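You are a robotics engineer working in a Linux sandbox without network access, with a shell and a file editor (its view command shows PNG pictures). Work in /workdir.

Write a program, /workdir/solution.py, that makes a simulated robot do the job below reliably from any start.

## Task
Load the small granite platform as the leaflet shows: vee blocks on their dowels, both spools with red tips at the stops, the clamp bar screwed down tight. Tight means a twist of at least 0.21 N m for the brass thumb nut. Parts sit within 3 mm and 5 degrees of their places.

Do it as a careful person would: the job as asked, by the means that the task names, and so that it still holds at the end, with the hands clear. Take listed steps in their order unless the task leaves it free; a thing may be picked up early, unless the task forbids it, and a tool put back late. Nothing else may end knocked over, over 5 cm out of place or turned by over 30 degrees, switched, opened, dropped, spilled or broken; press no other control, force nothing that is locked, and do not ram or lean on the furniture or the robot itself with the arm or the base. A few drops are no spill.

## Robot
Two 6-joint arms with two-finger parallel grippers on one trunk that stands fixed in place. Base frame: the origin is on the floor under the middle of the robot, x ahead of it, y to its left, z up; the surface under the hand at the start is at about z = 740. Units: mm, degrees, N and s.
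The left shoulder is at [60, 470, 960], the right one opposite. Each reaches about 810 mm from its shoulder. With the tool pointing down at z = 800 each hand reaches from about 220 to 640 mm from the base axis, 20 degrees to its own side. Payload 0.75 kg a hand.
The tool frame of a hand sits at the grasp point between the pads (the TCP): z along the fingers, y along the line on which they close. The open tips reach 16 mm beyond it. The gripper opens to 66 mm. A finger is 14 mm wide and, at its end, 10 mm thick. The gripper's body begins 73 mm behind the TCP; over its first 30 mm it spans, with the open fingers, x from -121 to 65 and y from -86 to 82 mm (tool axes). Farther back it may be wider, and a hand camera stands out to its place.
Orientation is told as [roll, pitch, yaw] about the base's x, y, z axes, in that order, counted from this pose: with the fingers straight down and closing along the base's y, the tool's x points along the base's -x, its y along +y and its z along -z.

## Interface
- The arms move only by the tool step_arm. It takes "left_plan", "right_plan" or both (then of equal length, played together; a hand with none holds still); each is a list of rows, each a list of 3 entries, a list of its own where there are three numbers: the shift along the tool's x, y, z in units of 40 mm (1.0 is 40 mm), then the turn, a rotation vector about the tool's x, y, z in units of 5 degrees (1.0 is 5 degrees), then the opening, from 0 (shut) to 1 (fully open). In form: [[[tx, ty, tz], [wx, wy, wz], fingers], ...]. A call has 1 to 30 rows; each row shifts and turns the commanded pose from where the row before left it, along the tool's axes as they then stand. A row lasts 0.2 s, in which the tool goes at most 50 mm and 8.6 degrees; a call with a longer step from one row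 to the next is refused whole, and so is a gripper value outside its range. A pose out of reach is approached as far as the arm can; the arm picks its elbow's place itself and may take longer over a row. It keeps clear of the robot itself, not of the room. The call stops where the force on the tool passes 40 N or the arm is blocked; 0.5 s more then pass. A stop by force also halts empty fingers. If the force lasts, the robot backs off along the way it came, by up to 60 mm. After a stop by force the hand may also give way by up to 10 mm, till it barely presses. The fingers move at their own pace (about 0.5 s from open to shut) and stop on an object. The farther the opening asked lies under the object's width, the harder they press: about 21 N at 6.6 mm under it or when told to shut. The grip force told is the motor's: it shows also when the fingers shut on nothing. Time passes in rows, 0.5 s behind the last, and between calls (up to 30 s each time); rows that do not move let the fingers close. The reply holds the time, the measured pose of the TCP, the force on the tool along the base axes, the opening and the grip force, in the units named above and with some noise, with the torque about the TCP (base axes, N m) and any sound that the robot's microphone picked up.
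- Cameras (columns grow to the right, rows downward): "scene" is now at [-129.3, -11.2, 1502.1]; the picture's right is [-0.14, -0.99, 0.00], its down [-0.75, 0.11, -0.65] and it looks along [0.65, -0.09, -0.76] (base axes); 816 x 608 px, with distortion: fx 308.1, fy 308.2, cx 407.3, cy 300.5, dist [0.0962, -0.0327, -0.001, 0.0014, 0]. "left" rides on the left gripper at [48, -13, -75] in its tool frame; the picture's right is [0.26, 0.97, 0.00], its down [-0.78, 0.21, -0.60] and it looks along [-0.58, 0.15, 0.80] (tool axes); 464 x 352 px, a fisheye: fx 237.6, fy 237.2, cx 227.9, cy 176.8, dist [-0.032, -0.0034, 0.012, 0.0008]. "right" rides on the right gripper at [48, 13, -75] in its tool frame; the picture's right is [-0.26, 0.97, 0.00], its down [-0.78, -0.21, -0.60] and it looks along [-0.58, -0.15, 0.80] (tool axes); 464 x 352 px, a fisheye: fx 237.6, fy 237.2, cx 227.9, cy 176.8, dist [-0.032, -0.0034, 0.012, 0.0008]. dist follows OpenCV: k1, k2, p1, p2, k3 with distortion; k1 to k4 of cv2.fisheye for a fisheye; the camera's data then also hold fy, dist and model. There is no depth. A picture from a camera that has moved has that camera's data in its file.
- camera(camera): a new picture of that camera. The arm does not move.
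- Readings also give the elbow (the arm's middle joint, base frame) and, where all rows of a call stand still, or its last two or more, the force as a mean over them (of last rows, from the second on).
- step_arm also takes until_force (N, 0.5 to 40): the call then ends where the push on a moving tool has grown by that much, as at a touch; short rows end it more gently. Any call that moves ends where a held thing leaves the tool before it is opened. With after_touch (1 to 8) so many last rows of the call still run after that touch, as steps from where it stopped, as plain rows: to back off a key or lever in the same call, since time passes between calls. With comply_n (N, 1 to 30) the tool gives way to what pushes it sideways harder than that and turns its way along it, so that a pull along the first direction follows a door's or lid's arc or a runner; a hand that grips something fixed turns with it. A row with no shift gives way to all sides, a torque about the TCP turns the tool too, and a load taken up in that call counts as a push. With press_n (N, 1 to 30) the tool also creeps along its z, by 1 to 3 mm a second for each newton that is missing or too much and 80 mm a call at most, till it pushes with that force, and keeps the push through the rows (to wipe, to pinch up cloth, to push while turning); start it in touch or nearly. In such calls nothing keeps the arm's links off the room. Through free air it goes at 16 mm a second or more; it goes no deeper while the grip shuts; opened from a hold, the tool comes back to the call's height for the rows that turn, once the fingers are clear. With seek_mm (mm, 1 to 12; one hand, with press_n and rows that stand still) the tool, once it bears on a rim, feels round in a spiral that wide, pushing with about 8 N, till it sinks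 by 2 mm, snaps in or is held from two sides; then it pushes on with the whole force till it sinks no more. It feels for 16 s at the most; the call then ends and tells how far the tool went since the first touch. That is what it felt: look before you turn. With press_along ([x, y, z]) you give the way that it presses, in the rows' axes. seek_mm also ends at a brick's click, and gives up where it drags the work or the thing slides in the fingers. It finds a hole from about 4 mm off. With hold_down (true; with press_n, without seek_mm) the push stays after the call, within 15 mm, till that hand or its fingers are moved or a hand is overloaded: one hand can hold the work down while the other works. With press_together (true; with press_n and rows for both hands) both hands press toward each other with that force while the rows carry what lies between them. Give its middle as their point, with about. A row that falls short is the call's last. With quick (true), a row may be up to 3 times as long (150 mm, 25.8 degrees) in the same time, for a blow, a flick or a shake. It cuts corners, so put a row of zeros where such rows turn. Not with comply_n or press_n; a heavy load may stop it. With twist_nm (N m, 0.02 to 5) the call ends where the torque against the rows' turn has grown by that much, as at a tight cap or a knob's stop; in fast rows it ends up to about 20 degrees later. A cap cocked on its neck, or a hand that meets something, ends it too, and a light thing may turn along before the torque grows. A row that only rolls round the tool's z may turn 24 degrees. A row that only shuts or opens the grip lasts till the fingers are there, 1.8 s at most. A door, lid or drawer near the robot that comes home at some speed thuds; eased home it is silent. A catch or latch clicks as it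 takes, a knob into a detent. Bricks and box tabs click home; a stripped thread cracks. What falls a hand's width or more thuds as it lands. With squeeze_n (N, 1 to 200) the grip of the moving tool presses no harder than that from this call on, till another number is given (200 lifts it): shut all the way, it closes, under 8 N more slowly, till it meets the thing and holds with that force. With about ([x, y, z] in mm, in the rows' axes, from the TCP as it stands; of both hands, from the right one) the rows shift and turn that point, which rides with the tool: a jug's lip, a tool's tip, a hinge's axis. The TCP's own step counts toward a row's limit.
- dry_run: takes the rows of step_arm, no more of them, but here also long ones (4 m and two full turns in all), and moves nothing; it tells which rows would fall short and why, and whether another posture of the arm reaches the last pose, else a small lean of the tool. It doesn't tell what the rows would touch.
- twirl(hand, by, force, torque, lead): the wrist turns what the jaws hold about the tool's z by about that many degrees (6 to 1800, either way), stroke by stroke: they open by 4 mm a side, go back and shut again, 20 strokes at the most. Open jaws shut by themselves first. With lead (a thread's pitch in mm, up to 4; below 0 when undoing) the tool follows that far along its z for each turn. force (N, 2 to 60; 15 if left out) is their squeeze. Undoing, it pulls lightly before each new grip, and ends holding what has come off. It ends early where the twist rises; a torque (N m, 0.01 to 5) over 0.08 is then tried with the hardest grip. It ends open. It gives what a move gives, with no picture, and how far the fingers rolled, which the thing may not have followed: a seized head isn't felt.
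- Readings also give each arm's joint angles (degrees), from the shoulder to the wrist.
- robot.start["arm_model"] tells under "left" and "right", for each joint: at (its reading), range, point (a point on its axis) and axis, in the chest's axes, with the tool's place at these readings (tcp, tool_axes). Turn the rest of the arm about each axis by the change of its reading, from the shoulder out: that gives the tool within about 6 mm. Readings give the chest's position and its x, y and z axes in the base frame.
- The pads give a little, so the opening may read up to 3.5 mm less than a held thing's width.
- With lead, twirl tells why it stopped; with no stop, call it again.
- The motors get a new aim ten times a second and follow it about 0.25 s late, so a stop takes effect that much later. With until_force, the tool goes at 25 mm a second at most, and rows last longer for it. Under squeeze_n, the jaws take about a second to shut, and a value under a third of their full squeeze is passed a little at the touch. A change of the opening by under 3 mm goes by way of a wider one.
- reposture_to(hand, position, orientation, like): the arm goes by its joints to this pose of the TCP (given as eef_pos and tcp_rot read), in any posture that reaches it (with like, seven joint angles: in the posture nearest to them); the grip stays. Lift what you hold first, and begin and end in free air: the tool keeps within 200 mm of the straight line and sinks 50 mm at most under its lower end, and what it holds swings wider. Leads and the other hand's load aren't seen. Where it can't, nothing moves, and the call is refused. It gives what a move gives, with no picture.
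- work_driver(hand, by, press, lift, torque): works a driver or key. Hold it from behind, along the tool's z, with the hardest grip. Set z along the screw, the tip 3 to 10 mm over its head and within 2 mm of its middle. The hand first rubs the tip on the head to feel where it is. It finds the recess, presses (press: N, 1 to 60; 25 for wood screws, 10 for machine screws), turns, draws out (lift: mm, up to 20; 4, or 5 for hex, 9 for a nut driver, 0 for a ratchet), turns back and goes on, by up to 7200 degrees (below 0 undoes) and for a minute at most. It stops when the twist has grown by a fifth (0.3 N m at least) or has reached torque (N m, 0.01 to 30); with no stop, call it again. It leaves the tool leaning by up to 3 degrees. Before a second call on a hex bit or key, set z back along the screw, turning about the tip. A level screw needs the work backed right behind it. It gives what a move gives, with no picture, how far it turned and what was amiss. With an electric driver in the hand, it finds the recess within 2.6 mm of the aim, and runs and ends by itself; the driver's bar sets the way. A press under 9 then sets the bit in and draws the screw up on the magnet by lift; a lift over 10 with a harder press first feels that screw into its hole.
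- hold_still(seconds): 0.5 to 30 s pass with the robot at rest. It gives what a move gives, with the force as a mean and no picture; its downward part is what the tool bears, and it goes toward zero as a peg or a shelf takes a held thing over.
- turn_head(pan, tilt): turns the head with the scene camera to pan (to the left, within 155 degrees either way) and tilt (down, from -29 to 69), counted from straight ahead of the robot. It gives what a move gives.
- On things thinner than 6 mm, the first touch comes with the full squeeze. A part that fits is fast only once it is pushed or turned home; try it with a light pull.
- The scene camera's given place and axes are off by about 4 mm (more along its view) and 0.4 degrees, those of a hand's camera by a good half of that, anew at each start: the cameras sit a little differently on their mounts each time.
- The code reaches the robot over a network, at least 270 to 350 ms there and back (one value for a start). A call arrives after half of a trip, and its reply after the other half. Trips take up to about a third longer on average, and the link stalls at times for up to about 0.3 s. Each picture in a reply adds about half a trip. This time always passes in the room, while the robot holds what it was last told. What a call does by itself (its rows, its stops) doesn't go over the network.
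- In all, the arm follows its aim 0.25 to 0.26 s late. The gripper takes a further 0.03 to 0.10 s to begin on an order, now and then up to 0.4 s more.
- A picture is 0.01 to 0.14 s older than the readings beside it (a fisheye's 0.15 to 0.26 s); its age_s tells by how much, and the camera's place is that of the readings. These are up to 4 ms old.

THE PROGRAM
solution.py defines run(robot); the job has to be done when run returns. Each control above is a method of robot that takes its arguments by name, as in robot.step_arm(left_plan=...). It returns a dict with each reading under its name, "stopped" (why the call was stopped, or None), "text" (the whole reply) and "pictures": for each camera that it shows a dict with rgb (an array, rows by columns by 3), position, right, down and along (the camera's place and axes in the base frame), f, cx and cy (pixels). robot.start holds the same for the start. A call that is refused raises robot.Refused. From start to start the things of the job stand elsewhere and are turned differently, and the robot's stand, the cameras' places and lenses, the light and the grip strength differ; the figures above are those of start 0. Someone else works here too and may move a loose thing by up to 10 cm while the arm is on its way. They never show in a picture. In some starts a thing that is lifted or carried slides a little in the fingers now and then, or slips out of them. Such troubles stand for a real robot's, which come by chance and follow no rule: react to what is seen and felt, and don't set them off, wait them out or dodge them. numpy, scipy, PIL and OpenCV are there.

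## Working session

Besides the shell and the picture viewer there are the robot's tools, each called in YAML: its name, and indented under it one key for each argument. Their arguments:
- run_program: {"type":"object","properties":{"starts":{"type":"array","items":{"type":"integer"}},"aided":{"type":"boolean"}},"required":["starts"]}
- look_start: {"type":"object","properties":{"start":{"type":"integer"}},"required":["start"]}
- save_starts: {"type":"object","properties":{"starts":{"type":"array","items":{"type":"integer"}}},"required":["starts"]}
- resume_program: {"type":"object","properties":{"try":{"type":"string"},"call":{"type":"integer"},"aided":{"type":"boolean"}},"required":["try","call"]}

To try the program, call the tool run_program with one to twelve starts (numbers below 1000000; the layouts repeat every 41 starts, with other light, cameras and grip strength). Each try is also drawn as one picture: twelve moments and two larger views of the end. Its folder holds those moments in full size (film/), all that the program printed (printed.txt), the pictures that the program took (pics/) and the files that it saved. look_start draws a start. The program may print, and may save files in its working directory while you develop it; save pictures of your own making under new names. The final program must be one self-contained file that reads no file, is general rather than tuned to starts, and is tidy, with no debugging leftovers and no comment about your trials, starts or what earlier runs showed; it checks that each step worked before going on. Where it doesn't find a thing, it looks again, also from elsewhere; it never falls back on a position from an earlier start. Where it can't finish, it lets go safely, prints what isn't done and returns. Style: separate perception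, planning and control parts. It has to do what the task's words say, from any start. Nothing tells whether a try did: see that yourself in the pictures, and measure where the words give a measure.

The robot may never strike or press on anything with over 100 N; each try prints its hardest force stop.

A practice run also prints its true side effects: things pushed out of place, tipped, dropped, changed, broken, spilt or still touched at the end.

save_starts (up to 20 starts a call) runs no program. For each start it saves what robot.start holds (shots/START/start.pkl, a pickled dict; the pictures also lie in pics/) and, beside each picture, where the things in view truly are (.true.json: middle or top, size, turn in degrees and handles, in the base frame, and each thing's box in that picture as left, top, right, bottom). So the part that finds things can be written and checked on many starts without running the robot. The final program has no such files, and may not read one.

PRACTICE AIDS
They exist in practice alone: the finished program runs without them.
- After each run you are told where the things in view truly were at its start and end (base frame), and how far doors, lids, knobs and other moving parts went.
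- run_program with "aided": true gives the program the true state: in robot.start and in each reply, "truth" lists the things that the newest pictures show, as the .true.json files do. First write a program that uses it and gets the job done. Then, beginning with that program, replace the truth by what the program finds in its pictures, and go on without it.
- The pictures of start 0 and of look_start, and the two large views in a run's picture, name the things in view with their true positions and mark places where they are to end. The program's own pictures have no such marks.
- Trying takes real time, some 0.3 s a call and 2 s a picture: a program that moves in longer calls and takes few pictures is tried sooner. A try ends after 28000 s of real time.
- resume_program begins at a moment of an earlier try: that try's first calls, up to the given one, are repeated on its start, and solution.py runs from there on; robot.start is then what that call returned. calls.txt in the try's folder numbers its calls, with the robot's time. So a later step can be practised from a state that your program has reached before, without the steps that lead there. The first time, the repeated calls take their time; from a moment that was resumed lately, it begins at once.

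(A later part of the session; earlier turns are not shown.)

```bash
cd /workdir; sed -n 260,330p src/a_geometry.py; cat dev/t39.py; cat dev/lib.py; cat dev/full.py; cat dev/trace.py; cat dev/build.sh; ls dev; ls
```

```text
ALL_TURNS = [turn(2, a) for a in rad(np.arange(0, 360, 15))]
VEE = Kind('vee block', vee_shape(), 'blue', [UPRIGHT, ON_SIDE, UPSIDE_DOWN], 24, HALF_TURNS,
           [(-29, 29, -9, 9, 0, 10), (-16, 16, -9, 9, 0, 30)],
           [((0, 0, 24), 5, level(0), 32, 0.0), ((0, 0, 25), 2, level(0), 32, 0.6),
            ((0, 0, 12), 6, level(np.pi / 2), 18, 0.3)]
           + [((s * 11, 0, 19), 4, level(np.pi / 2), 18, 1.0) for s in (-1, 1)]
           + [((0, 0, 23), 4, level(s * np.arctan2(9, 16)), 36.7, 1.6) for s in (-1, 1)]
           + [((0, 0, 5), 1, level(0), 58, 2.5)]
           + [((x, 0, width / 2), 3, s * UP, width, 2.2)
              for x, width in ((0, 23), (13, 30), (24, 10)) for s in (-1, 1)])
SPOOL = Kind('spool', spool_shape(), 'red', [turn(1, np.pi / 2), UPRIGHT, UPSIDE_DOWN], 0, ALL_TURNS,
             [(-11, 11, -11, 11, -50, 50, True)],
             [((0, 0, z), 6.5, level(0), 22, abs(z) / 20) for z in (-7, 0, 7)])
BAR = Kind('clamp bar', bar_shape(), 'orange', [UPRIGHT, ON_SIDE, UPSIDE_DOWN], 44, HALF_TURNS,
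           [(-100, 100, -11, 11, 0, 15)],
           [((x, 0, 11), 6, level(np.pi / 2), 22, (x / 28) ** 2) for x in range(-50, 51, 10)]
           + [((x, 0, 7.5), 2, s * UP, 15, 2 + x / 20) for x in (0, 20, 40) for s in (-1, 1)])
NUT = Kind('thumb nut', nut_shape(), 'brass', [UPRIGHT, ON_SIDE, UPSIDE_DOWN], 30, ALL_TURNS,
           [(-15, 15, -15, 15, 0, 17, True)],
           [((0, 0, 11), 3, level(0), 30, 0.0)] + [((0, 0, 8.5), 3, s * UP, 17, 2.2) for s in (-1, 1)])
KINDS = (VEE, SPOOL, BAR, NUT)


class Part:
    """A part, where it was last seen, and other poses that would have looked much the same."""

    def __init__(self, kind, pose, lookalikes=()):
        self.kind, self.pose, self.lookalikes = kind, pose, list(lookalikes)
        self.seen_closely = False

    @property
    def middle(self):
        return carry(self.pose, self.kind.middle)

    @property
    def mark(self):
        """The middle of its paint."""
        return carry(self.pose, self.kind.mark)

    @property
    def bottom(self):
        return carry(self.pose, self.kind.shape.corners)[:, 2].min()

    @property
    def in_pocket(self):
        return bool(self.kind is SPOOL and abs(self.pose[2, 2]) > 0.9)

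    @property
    def on_platform(self):
        return self.middle[2] > PLATE_Z - 6 and not self.in_pocket

    @property
    def awkward(self):
        """Whether it lies otherwise than flat on the table or upright in a pocket."""
        return self.on_platform or not self.kind.lies_level(self.pose)

    @property
    def on_side(self):
        return abs(self.pose[2, 2]) < 0.3

    def could_be(self, other):
        return self.kind is other.kind and norm(self.mark - other.mark) < max(25, 0.6 * self.kind.radius)


class Seat:
    """Where a part belongs on the platform; `rise` is how far above it the part is clear of its pins."""

    def __init__(self, name, kind, pose, rise):
        self.name, self.kind, self.pose, self.rise = name, kind, pose, rise

    @property
exec(open('/workdir/dev/lib.py').read())
import traceback
def latest_ck(run,call):
    cs=sorted(int(f.split('_')[-1][:-4]) for f in glob.glob(f'/workdir/runs/{run}/ck_*.pkl'))
    return max(c for c in cs if c<=call)
class Mock:
    class Refused(Exception): pass
    def __init__(s,job,pic): s.job,s.pic,s.n=job,pic,0
    def step_arm(s,**a):
        s.n+=1;out={'stopped':None}
        for h in s.job.hands:
            if h.side+'_plan' in a:
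                assert 1<=len(a[h.side+'_plan'])<=30
                for r in a[h.side+'_plan']:
                    assert norm(r[0])*40<=(150 if a.get('quick') else 50) and norm(r[1])*5<=(25.8 if a.get('quick') else 8.6),r
                p=h.model.pose(h.goal);o=a[h.side+'_plan'][-1][2]*66
                out.update({h.side+'_eef_pos':p[:3,3],h.side+'_tcp_rot':Rotation.from_matrix(p[:3,:3]*[-1,1,-1]).as_euler('xyz',degrees=True),h.side+'_opening':max(o,s.width),h.side+'_ft_torque':[0,0,.3]})
        return out
def setup(run,call,piccall,width):
    job=load_ck(run,latest_ck(run,call));m=Mock(job,None);m.width=width;job.link.robot=m
    pic=pic_of(run,piccall)
    def picture(side):
        h=[h for h in job.hands if h.side==side][0]
        pic.pose=h.read_pose@inv(h.calibration.told);return pic
    job.link.picture=picture
    return job,m
def attempt(name,f):
    t=time.time()
    try: print(name,'->',f(),round(time.time()-t,1))
    except Setback as e: print(name,'setback',e,round(time.time()-t,1))
    except Exception: traceback.print_exc()
# nuts
job,m=setup('029_start51',530,529,29)
for seat in [s for s in job.room.seated if s.kind is NUT]:
    nut=job.room.seated[seat];hand,sweep=plan_strokes(job.room,job.hands,nut);tools=[nut.pose@g for g in sweep]
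    hand.travel(hand.joints(backed_off(tools[0],45)));m.n=0
    attempt('stroke',lambda:stroke(hand,tools,1,0));attempt('tight',lambda:(gets_tight(hand,nut,tools),m.n))
    attempt('first',lambda:len(plan_first_turn(hand,tools[0],nut.pose[:3,3])))
# spool in the pocket
job,m=setup('029_start41',240,252,21)
seat=SEATS[5];parts=[p for p in job.room.loose if p.kind is SPOOL]
leg=plan_carry(job.room,job.hands,parts,seat);print(leg.hand.side,leg.grip//72,leg.grip%72*5,leg.total)
hand=leg.hand;part=leg.part;g=SPOOL.grips[131];P0=part.pose=leg.pose_at(leg.start)
hand.travel(hand.joints(backed_off(part.pose@g,45)));hand.follow(hand.joints(shift(0,0,27)@part.pose@g),5)
hand.held=hand.gripped=inv(g);hand.part=part;job.room.loose.remove(part);hand.close_on(22)
attempt('hold',lambda:check_hold(hand) and (hand.load.bottom,is_in_pallet(hand)))
attempt('free',lambda:(come_free(hand),hand.part,[p.middle for p in job.room.loose if p.kind is SPOOL]))
# held pose unknown
job,m=setup('029_start41',240,260,21)
hand=job.hands[1];part=[p for p in job.room.loose if p.kind is SPOOL][0];part.pose=P0
hand.travel(hand.joints(backed_off(part.pose@g,45)));hand.follow(hand.joints(shift(0,0,60)@part.pose@g),5)
hand.held=hand.gripped=inv(g);hand.part=part;job.room.loose.remove(part);hand.close_on(22)
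attempt('blind',lambda:(come_free(hand),hand.part,[p.middle for p in job.room.loose if p.kind is SPOOL]))
# spool standing on the table
for ck,call in ((273,275),(279,281),(285,287),(291,293)):
    job=load_ck('029_start41',ck);hand=job.hands[1];part=[p for p in job.room.loose if p.kind is SPOOL][0]
    s=Sight(pic_of('029_start41',call),hand.calibration,66,job.room)
    attempt('stand',lambda:(job.measure(part,s),part.middle,part.pose[2,2],len([p for p in job.room.loose if p.kind is SPOOL])))
job=load_ck('029_start41',271)
for kind in (BAR,NUT):
    part=[p for p in job.room.loose if p.kind is kind][0]
    attempt('clearing',lambda:plan_clearing(job.room,job.hands,part).total);attempt('drag',lambda:plan_drag(job.room,job.hands,part)[2])
# threading
job,m=setup('029_start62',163,179,17.6)
hand=job.hands[0];part=[p for p in job.room.loose if p.kind is VEE][0];g=VEE.grips[2*72+64]
hand.held=hand.gripped=inv(g);hand.part=part;job.room.loose.remove(part);hand.close_on(18)
Sight.locate_hand=lambda s,lasting=True:True
seat=SEATS[3];pose=min((job.room.platform@seat.pose@t for t in VEE.twins),key=lambda p:effort(hand.calibration,p@g))
attempt('pins',lambda:seat_on_pins(hand,seat,pose).middle)
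import glob,json,pickle,time,sys,os
from PIL import Image
exec(''.join(open(f).read() for f in sorted(glob.glob('/workdir/src/*.py'))))
np.set_printoptions(precision=2,suppress=True,linewidth=220)
def loadpic(f):
    d=json.load(open(f[:-4]+'.json'));d['rgb']=np.array(Image.open(f).convert('RGB'));return Picture(d)
def draw(pic,bodies,scale=2,rot=True,img=None):
    im=cv2.resize(np.ascontiguousarray(pic.rgb),None,fx=scale,fy=scale,interpolation=cv2.INTER_CUBIC)
    for i,(sh,pose) in enumerate(bodies):
        pts,px,nr,a,b=outline(pic,sh,pose,bodies[:i]+bodies[i+1:],2.5)
        for p in px: cv2.circle(im,tuple(np.round((p+.5)*scale-.5).astype(int).tolist()),0 if scale<3 else 1,[(255,0,255),(0,255,0),(255,255,0),(0,255,255)][i%4],-1)
    return im[::-1,::-1].copy() if rot else im
def sheet(ims,cols,out='/workdir/pics/m.png'):
    h=max(i.shape[0] for i in ims);w=max(i.shape[1] for i in ims)
    W=np.zeros((h*((len(ims)+cols-1)//cols),w*cols,3),np.uint8)
    for k,i in enumerate(ims): W[(k//cols)*h:(k//cols)*h+i.shape[0],(k%cols)*w:(k%cols)*w+i.shape[1]]=i
    Image.fromarray(W).save(out)
def load_ck(run,call):
    sys.modules['<run_path>']=sys.modules['__main__'];sh=list(KINDS)+list(SEATS)+[k.shape for k in KINDS]
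    class U(pickle.Unpickler):
        def persistent_load(s,i): return None if i=='robot' else sh[i]
    return U(open('/workdir/runs/%s/ck_%d.pkl'%(run,call),'rb')).load()[1]
def pic_of(run,call):
    """the picture of a camera call"""
    calls=[l.split() for l in open(f'/workdir/runs/{run}/calls.txt')];k=sum(c[-1]=='camera' for c in calls[:call])
    fs=[f for f in sorted(glob.glob(f'/workdir/runs/{run}/pics/*.png'),key=lambda f:int(os.path.basename(f).split('_')[0])) if not os.path.basename(f).startswith('000')]
    return loadpic(fs[k-1])

LIMIT=4500
_step=Job.step
def _traced(self):
    checkpoint(self,'step');return _step(self)
Job.step=_traced
_fill,_tighten=Job.fill,Job.tighten
def _f(self,seat): _fill(self,seat);say('filled',seat.name)
def _t(self,seat): _tighten(self,seat);say("tight" if seat in self.tight else "snug",seat.name)
Job.fill,Job.tighten=_f,_t
MOST_SETBACKS=6
_call2=Link.call
_T={}
def _truthful(self,name,**a):
    r=_call2(self,name,**a);t=r.get('truth')
    if t is not None:
        t=t.get('things',t) if isinstance(t,dict) else t
        for x in t:
            key=str({k:v for k,v in x.items() if k not in('box','size','foot_top_z')})
            if _T.get(key,-9)<_L[1]-40: note('        TRUE',key.replace('.0','').replace("'",''))
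            _T[key]=_L[1]
        self.readings.pop('truth',None);_T['last']=t
    return r
Link.call=_truthful

import pickle as _pickle, sys as _sys2, types as _types, io as _io
np.set_printoptions(precision=1,suppress=True,linewidth=220)
_L=[None,0,None]
_log=open('log.txt','w')
def note(*w):
    print('[%d %s]'%(_L[1],_L[0].readings.get('clock') if _L[0] else ''),*w,file=_log,flush=True)
def say(*w):
    note(*w);print('[%d %s]'%(_L[1],_L[0].readings.get('clock') if _L[0] else ''),*w,flush=True)
_call=Link.call
def _counted(self,name,**a):
    _L[0]=self;_L[1]+=1
    r=_call(self,name,**a)
    if name=='camera':
        Image.fromarray(np.asarray(r['pictures'][a['camera']]['rgb'])[...,:3]).save('c%04d_%s.jpg'%(_L[1],a['camera']),quality=92)
    else:
        for s in SIDES:
            if s+'_plan' in a or a.get('hand')==s:
                note('      .',name,s,len(a.get(s+'_plan',())),np.array(r[s+'_eef_pos']),'F',np.array(r[s+'_ft_force']),'T',np.array(r[s+'_ft_torque'])*10,'o',r[s+'_opening'],r[s+'_grasp_force'],r['stopped'] or '',r.get('sound') or '')
    return r
from PIL import Image
Link.call=_counted
def _shared():
    return list(KINDS)+list(SEATS)+[k.shape for k in KINDS]
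def _module():
    m=_types.ModuleType(__name__);m.__dict__.update(globals());_sys2.modules[__name__]=m
def checkpoint(state,tag=''):
    _module();link=_L[0];sh=_shared()
    class P(_pickle.Pickler):
        def persistent_id(s,o):
            if o is link.robot: return 'robot'
            for i,x in enumerate(sh):
                if o is x: return i
    pics=link.readings.pop('pictures',None)
    with open('ck_%d.pkl'%_L[1],'wb') as f: P(f).dump((link,state))
    note('CHECKPOINT',tag)
def restore(robot,run,call):
    _module();sh=_shared()
    class U(_pickle.Unpickler):
        def persistent_load(s,i): return robot if i=='robot' else sh[i]
    link,state=U(open('/workdir/runs/%s/ck_%d.pkl'%(run,call),'rb')).load()
    _L[0],_L[1]=link,call
    link.readings.update(robot.start)
    return state
#!/bin/bash
# build.sh [extra files...]: concatenates src/*.py, extras and the watchdog into solution.py
cd /workdir; cat src/*.py "$@" dev/guard.py > solution.py; python3 -m py_compile solution.py && echo built $(wc -l < solution.py) lines
audit.py
ba.py
ba0.pkl
ba1.pkl
ba2.pkl
ba2.py
base.py
build.sh
camlib.py
drops.py
e1.py
e2.py
e3.py
e4.py
e5.py
e6.py
ed.py
eng.py
exp.py
exp2.py
exp3.py
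final.py
final_A.py
fing.py
full.py
grip.py
guard.py
kin.py
lg.sh
lib.py
mod.py
mont.py
obs.pkl
p.py
platdist.py
res.py
seq.py
t1.py
t10.py
t11.py
t12.py
t13.py
t14.py
t15.py
t16.py
t17.py
t18.py
t19.py
t2.py
t20.py
t21.py
t22.py
t23.py
t24.py
t25.py
t26.py
t27.py
t28.py
t29.py
t3.py
t30.py
t31.py
t32.py
t33.py
t34.py
t35.py
t36.py
t37.py
t38.py
t39.py
t4.py
t5.py
t6.py
t7.py
t8.py
t9.py
trace.py
views.py
x1.py
x2.py
x3.py
x4.py
x5.py
x6.py
x7.py
x8.py
x9.py
zoom.py
__pycache__
dev
pics
runs
shots
solution.py
src
src_ctx5
src_ctx6
src_ctx7
src_ctx8
src_ctx9
start0
```

```bash
cd /workdir; nproc; ls runs | tail -30; python3 - <<'E'
import glob,re,collections
for f in sorted(glob.glob('runs/02[5-9]*/log.txt')):
    rows=[l.strip() for l in open(f) if '  wring' in l or ' stroke ' in l]
    if not rows: continue
    print(f)
    cur=[]
    for l in rows:
        if 'wring' in l:
            w=l.split('wring')[1].split(); cur.append(w)
        else:
            if cur: print('    ',cur[0][-1],' '.join('%s:%s'%(w[0],w[2]) for w in cur), cur[0][3]); cur=[]
    if cur: print('    ',cur[0][-1],' '.join('%s:%s'%(w[0],w[2]) for w in cur), cur[0][3])
E
```

```text
2
027_start27
027_start28
027_start29
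027_start30
027_start31
028_start28
029_start22
029_start24
029_start41
029_start42
029_start50
029_start51
029_start54
029_start62
029_start66
029_start69
029_start70
029_start71
030_start103
030_start106
030_start123
030_start32
030_start33
030_start34
030_start35
030_start36
030_start37
030_start38
030_start39
030_start40
runs/025_start7/log.txt
     29.4 4:0.24 4:0.48 4:0.4 4:0.59 4:0.6 29.4
     28.5 4:0.2 4:0.26 4:0.25 4:0.27 4:0.3 28.5
     29.2 4:0.35 4:0.34 4:0.19 4:0.38 4:0.2 29.2
     28.8 4:0.35 4:0.34 4:0.23 4:0.43 4:0.24 28.8
runs/027_start20/log.txt
     28.4 4:0.33 4:0.43 4:0.53 4:0.18 4:0.39 4:0.21 4:0.22 4:0.21 28.4
     28.8 4:0.5 4:0.44 4:0.1 4:0.46 4:0.37 4:0.57 4:0.58 4:0.58 28.8
runs/027_start21/log.txt
     28.7 4:0.17 4:0.47 4:0.41 4:0.29 4:0.54 4:0.47 4:0.34 4:0.15 28.7
     28.6 4:0.08 4:0.29 4:0.41 4:0.13 4:0.31 4:0.15 4:0.3 4:0.12 28.6
runs/027_start22/log.txt
     28.9 4:0.27 4:0.16 4:0.21 4:0.2 4:0.18 4:0.3 4:0.17 4:0.33 28.9
     28.0 4:0.22 4:0.16 4:0.23 4:0.58 4:0.53 4:0.43 4:0.61 4:0.52 28.0
     28.3 4:0.46 4:0.58 4:0.22 4:0.48 4:0.52 4:0.49 4:0.46 4:0.48 28.3
     28.4 4:0.38 4:0.53 4:0.53 4:0.41 4:0.48 4:0.46 4:0.61 4:0.48 28.4
     28.3 4:0.45 4:0.56 4:0.47 4:0.49 4:0.6 4:0.44 4:0.56 4:0.52 28.3
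     28.4 4:0.3 4:0.5 4:0.47 4:0.39 4:0.45 4:-0.06 4:0.42 4:-0.02 28.4
runs/027_start23/log.txt
     27.9 4:0.42 4:0.32 4:0.41 4:0.5 4:0.37 4:0.52 4:0.26 4:0.46 27.9
     28.3 4:0.67 4:0.51 4:0.21 4:0.77 4:0.14 4:0.4 4:0.28 4:0.57 28.3
runs/027_start24/log.txt
     28.7 4:0.09 4:0.34 4:0.19 4:0.14 28.7
     28.8 4:0.34 4:0.32 4:0.38 4:0.66 4:0.38 4:0.39 4:0.45 4:0.42 28.8
     29.2 4:0.2 4:0.17 4:0.55 29.2
     29.2 4:0.22 4:0.15 29.2
     29.2 4:0.19 4:0.17 4:0.48 4:0.14 29.2
     29.0 4:0.21 4:0.14 4:0.39 29.0
     29.0 4:0.24 4:0.22 29.0
     28.8 4:0.36 28.8
     28.8 4:0.6 28.8
runs/027_start25/log.txt
     29.1 4:0.22 4:0.15 4:0.14 4:0.49 4:0.49 4:0.36 4:0.64 4:0.32 29.1
     28.3 4:0.53 4:0.14 4:0.31 4:0.72 4:0.37 4:0.48 4:0.66 4:0.59 28.3
runs/027_start26/log.txt
     28.6 4:0.23 4:0.46 4:0.39 4:0.32 4:0.5 4:0.08 4:0.48 4:0.27 28.6
     29.2 4:0.5 4:0.41 4:0.28 4:0.33 4:0.7 4:0.14 4:0.41 4:0.21 29.2
runs/027_start27/log.txt
     28.6 4:0.45 4:0.22 4:0.07 4:0.42 4:0.25 4:0.4 4:0.28 4:0.35 28.6
     28.8 4:0.3 4:0.3 4:0.24 4:0.43 4:0.29 4:0.27 4:0.39 4:0.35 28.8
runs/027_start29/log.txt
     28.6 4:0.37 4:0.21 4:0.15 4:0.37 4:0.08 4:0.47 4:0.29 4:0.43 28.6
     28.9 4:0.12 4:0.13 4:0.16 4:0.1 4:0.0 4:0.31 4:0.16 4:0.16 28.9
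runs/027_start30/log.txt
     28.5 4:0.35 4:0.33 4:0.22 4:0.42 4:0.32 4:0.25 4:0.36 4:0.39 28.5
     28.4 4:0.27 4:0.17 4:0.37 4:0.15 4:0.23 4:0.18 4:0.28 4:0.21 28.4
runs/027_start31/log.txt
     29.1 4:0.18 4:0.12 4:0.22 4:0.08 4:0.14 4:0.36 4:0.1 4:0.17 29.1
     28.6 4:0.29 4:0.46 4:0.34 4:0.37 4:0.58 4:0.34 4:0.43 4:0.37 28.6
runs/028_start28/log.txt
     45 -1.8:0.18 -1.8:0.46 -1.8:0.39 -1.8:0.11 -1.8:0.49 -1.8:0.18 -1.8:0.43 -1.8:0.21 29.1
     35 -2.3:0.24 -2.3:0.14 -2.3:0.51 -2.3:0.19 -2.3:0.3 -2.3:0.17 -2.3:0.1 -2.3:0.16 29.1
runs/029_start22/log.txt
     -1.6] W:0.41 W:0.37 W:0.41 W:0.37 S:0.43 S:0.39 S:0.4 S:0.4 W:0.41 28.9
     5.5] S:0.19 S:0.3 S:0.51 S:0.21 W:0.13 W:0.1 W:0.18 W:0.12 S:0.39 W:0.5 W:0.41 S:0.41 S:0.42 27.4
runs/029_start24/log.txt
     -0.5] W:0.32 W:0.18 W:0.43 W:0.26 S:0.21 S:0.23 S:0.26 S:0.25 W:0.4 29.2
     1.9] S:0.23 S:0.34 S:0.55 S:0.49 W:0.12 W:0.44 W:0.27 W:0.21 S:0.44 28.7
runs/029_start42/log.txt
     ] W:0.31 W:0.3 W:0.07 W:0.37 S:0.33 S:0.38 S:0.34 S:0.3 W:0.16 29.0
     1.4] S:0.42 S:0.43 S:0.44 S:0.38 W:0.26 W:0.39 W:0.09 W:0.38 S:0.41 W:0.28 W:0.31 S:0.33 S:0.36 28.8
runs/029_start50/log.txt
     1.7] W:0.34 W:0.53 W:0.2 W:0.52 S:0.66 S:0.66 S:0.63 S:0.67 W:0.16 28.3
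     -0.3] S:0.34 S:0.35 S:0.36 S:0.34 W:0.39 W:0.3 W:0.34 W:0.26 S:0.35 W:0.32 W:0.65 S:0.58 S:0.55 28.7
runs/029_start51/log.txt
     0.1] S:0.41 S:0.39 S:0.39 S:0.36 W:0.42 W:0.36 W:0.45 W:0.39 S:0.35 28.4
     1.8] W:0.39 W:0.44 W:0.18 W:0.44 S:0.0 S:-0.0 S:0.05 S:-0.0 W:0.26 W:0.39 W:0.44 S:-0.0 S:-0.0 28.3
runs/029_start54/log.txt
     0.7] W:0.34 W:0.43 W:0.12 W:0.41 S:0.45 S:0.44 S:0.47 S:0.47 W:0.1 28.7
     -0.4] S:0.38 S:0.4 S:0.49 S:0.44 W:0.06 W:0.39 W:0.12 W:0.3 S:0.46 W:0.15 W:0.44 S:0.46 S:0.45 29.1
runs/029_start66/log.txt
runs/029_start69/log.txt
     ] W:0.42 W:0.37 W:0.22 W:0.35 S:0.19 S:0.39 S:0.38 S:0.44 W:0.16 29.1
     1.2] S:0.25 S:0.26 S:0.29 S:0.26 W:0.35 W:0.27 W:0.39 W:0.26 29.0
runs/029_start70/log.txt
     -1.5] W:0.29 W:0.39 W:0.17 W:0.49 S:0.52 S:0.51 S:0.49 S:0.49 W:0.12 28.8
     1.2] S:0.14 S:0.3 S:0.25 S:0.24 W:0.32 W:0.3 W:0.29 W:0.12 S:0.25 W:0.12 W:0.39 S:0.52 S:0.47 28.9
runs/029_start71/log.txt
     0.2] W:0.49 W:0.4 W:0.45 W:0.49 S:0.48 S:0.5 S:0.52 S:0.49 W:0.49 28.7
     0.2] S:0.25 S:0.3 S:0.26 S:0.29 W:0.37 W:0.27 W:0.57 W:0.43 S:0.39 W:0.6 W:0.46 S:0.51 S:0.52 28.6
```

```bash
cd /workdir; cat runs/030_start39/printed.txt; tail -400 runs/030_start39/calls.txt | awk 'NR%1==0' | head -130 | tr '\n' ';'
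```

```text
setback: the vee block is not in the fingers
setback: the vee block is not in the fingers
setback: the vee block is not in the fingers
setback: the vee block is not in the fingers
setback: a pose is out of the right hand's reach
setback: a pose is out of the right hand's reach
setback: a pose is out of the right hand's reach
setback: the nut does not get tight
not done: the right thumb nut is not tight; the left thumb nut is not tight
842 2306.3 s step_arm;843 2310.2 s step_arm;844 2311.3 s camera;845 2316.6 s step_arm;846 2320.5 s step_arm;847 2324.4 s step_arm;848 2333.2 s camera;849 2338.3 s step_arm;850 2342.2 s step_arm;851 2346.1 s step_arm;852 2347.2 s camera;853 2352.1 s step_arm;854 2356.5 s step_arm;855 2360.2 s step_arm;856 2361.2 s camera;857 2366.7 s step_arm;858 2370.4 s step_arm;859 2374.2 s step_arm;860 2375.3 s camera;861 2380.3 s step_arm;862 2384.1 s step_arm;863 2388.5 s step_arm;864 2389.6 s camera;865 2394.3 s step_arm;866 2398.5 s step_arm;867 2403.4 s step_arm;868 2404.5 s camera;869 2410.4 s step_arm;870 2415.5 s step_arm;871 2420.0 s step_arm;872 2421.1 s camera;873 2426.5 s step_arm;874 2431.6 s step_arm;875 2436.5 s step_arm;876 2437.5 s camera;877 2443.4 s step_arm;878 2449.6 s step_arm;879 2455.2 s step_arm;880 2456.4 s camera;881 2462.7 s step_arm;882 2467.2 s step_arm;883 2473.0 s step_arm;884 2474.1 s camera;885 2478.9 s step_arm;886 2480.8 s step_arm;887 2483.3 s step_arm;888 2485.8 s step_arm;889 2486.9 s camera;890 2490.9 s step_arm;891 2496.6 s step_arm;892 2502.3 s step_arm;893 2504.3 s step_arm;894 2505.3 s camera;895 2508.6 s step_arm;896 2509.6 s camera;897 2513.1 s step_arm;898 2518.7 s step_arm;899 2523.1 s step_arm;900 2524.9 s step_arm;901 2527.2 s step_arm;902 2529.8 s step_arm;903 2530.9 s camera;904 2533.8 s step_arm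;905 2535.6 s step_arm;906 2537.9 s step_arm;907 2539.7 s step_arm;908 2544.1 s step_arm;909 2545.9 s step_arm;910 2547.8 s step_arm;911 2549.8 s step_arm;912 2553.3 s step_arm;913 2557.8 s step_arm;914 2559.5 s step_arm;915 2561.5 s step_arm;916 2563.2 s step_arm;917 2566.4 s step_arm;918 2568.8 s step_arm;919 2570.6 s step_arm;920 2572.8 s step_arm;921 2574.7 s step_arm;922 2577.1 s step_arm;923 2579.6 s step_arm;924 2581.7 s step_arm;925 2583.9 s step_arm;926 2585.7 s step_arm;927 2589.2 s step_arm;928 2593.5 s step_arm;929 2595.3 s step_arm;930 2597.3 s step_arm;931 2599.2 s step_arm;932 2602.2 s step_arm;933 2604.6 s step_arm;934 2606.6 s step_arm;935 2608.6 s step_arm;936 2610.3 s step_arm;937 2613.7 s step_arm;938 2618.2 s step_arm;939 2620.0 s step_arm;940 2622.1 s step_arm;941 2623.9 s step_arm;942 2627.2 s step_arm;943 2629.5 s step_arm;944 2631.3 s step_arm;945 2633.3 s step_arm;946 2635.1 s step_arm;947 2638.2 s step_arm;948 2642.6 s step_arm;949 2644.4 s step_arm;950 2646.4 s step_arm;951 2648.2 s step_arm;952 2651.7 s step_arm;953 2656.2 s step_arm;954 2658.0 s step_arm;955 2660.0 s step_arm;956 2661.9 s step_arm;957 2665.2 s step_arm;958 2667.1 s step_arm;959 2669.0 s step_arm;960 2673.4 s step_arm;961 2675.2 s step_arm;962 2677.2 s step_arm;963 2679.1 s step_arm;964 2682.6 s step_arm;965 2687.0 s step_arm;966 2688.7 s step_arm;967 2690.7 s step_arm;968 2692.4 s step_arm;969 2695.4 s step_arm;970 2697.8 s step_arm;971 2699.6 s step_arm;# Notes (dev only)
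```

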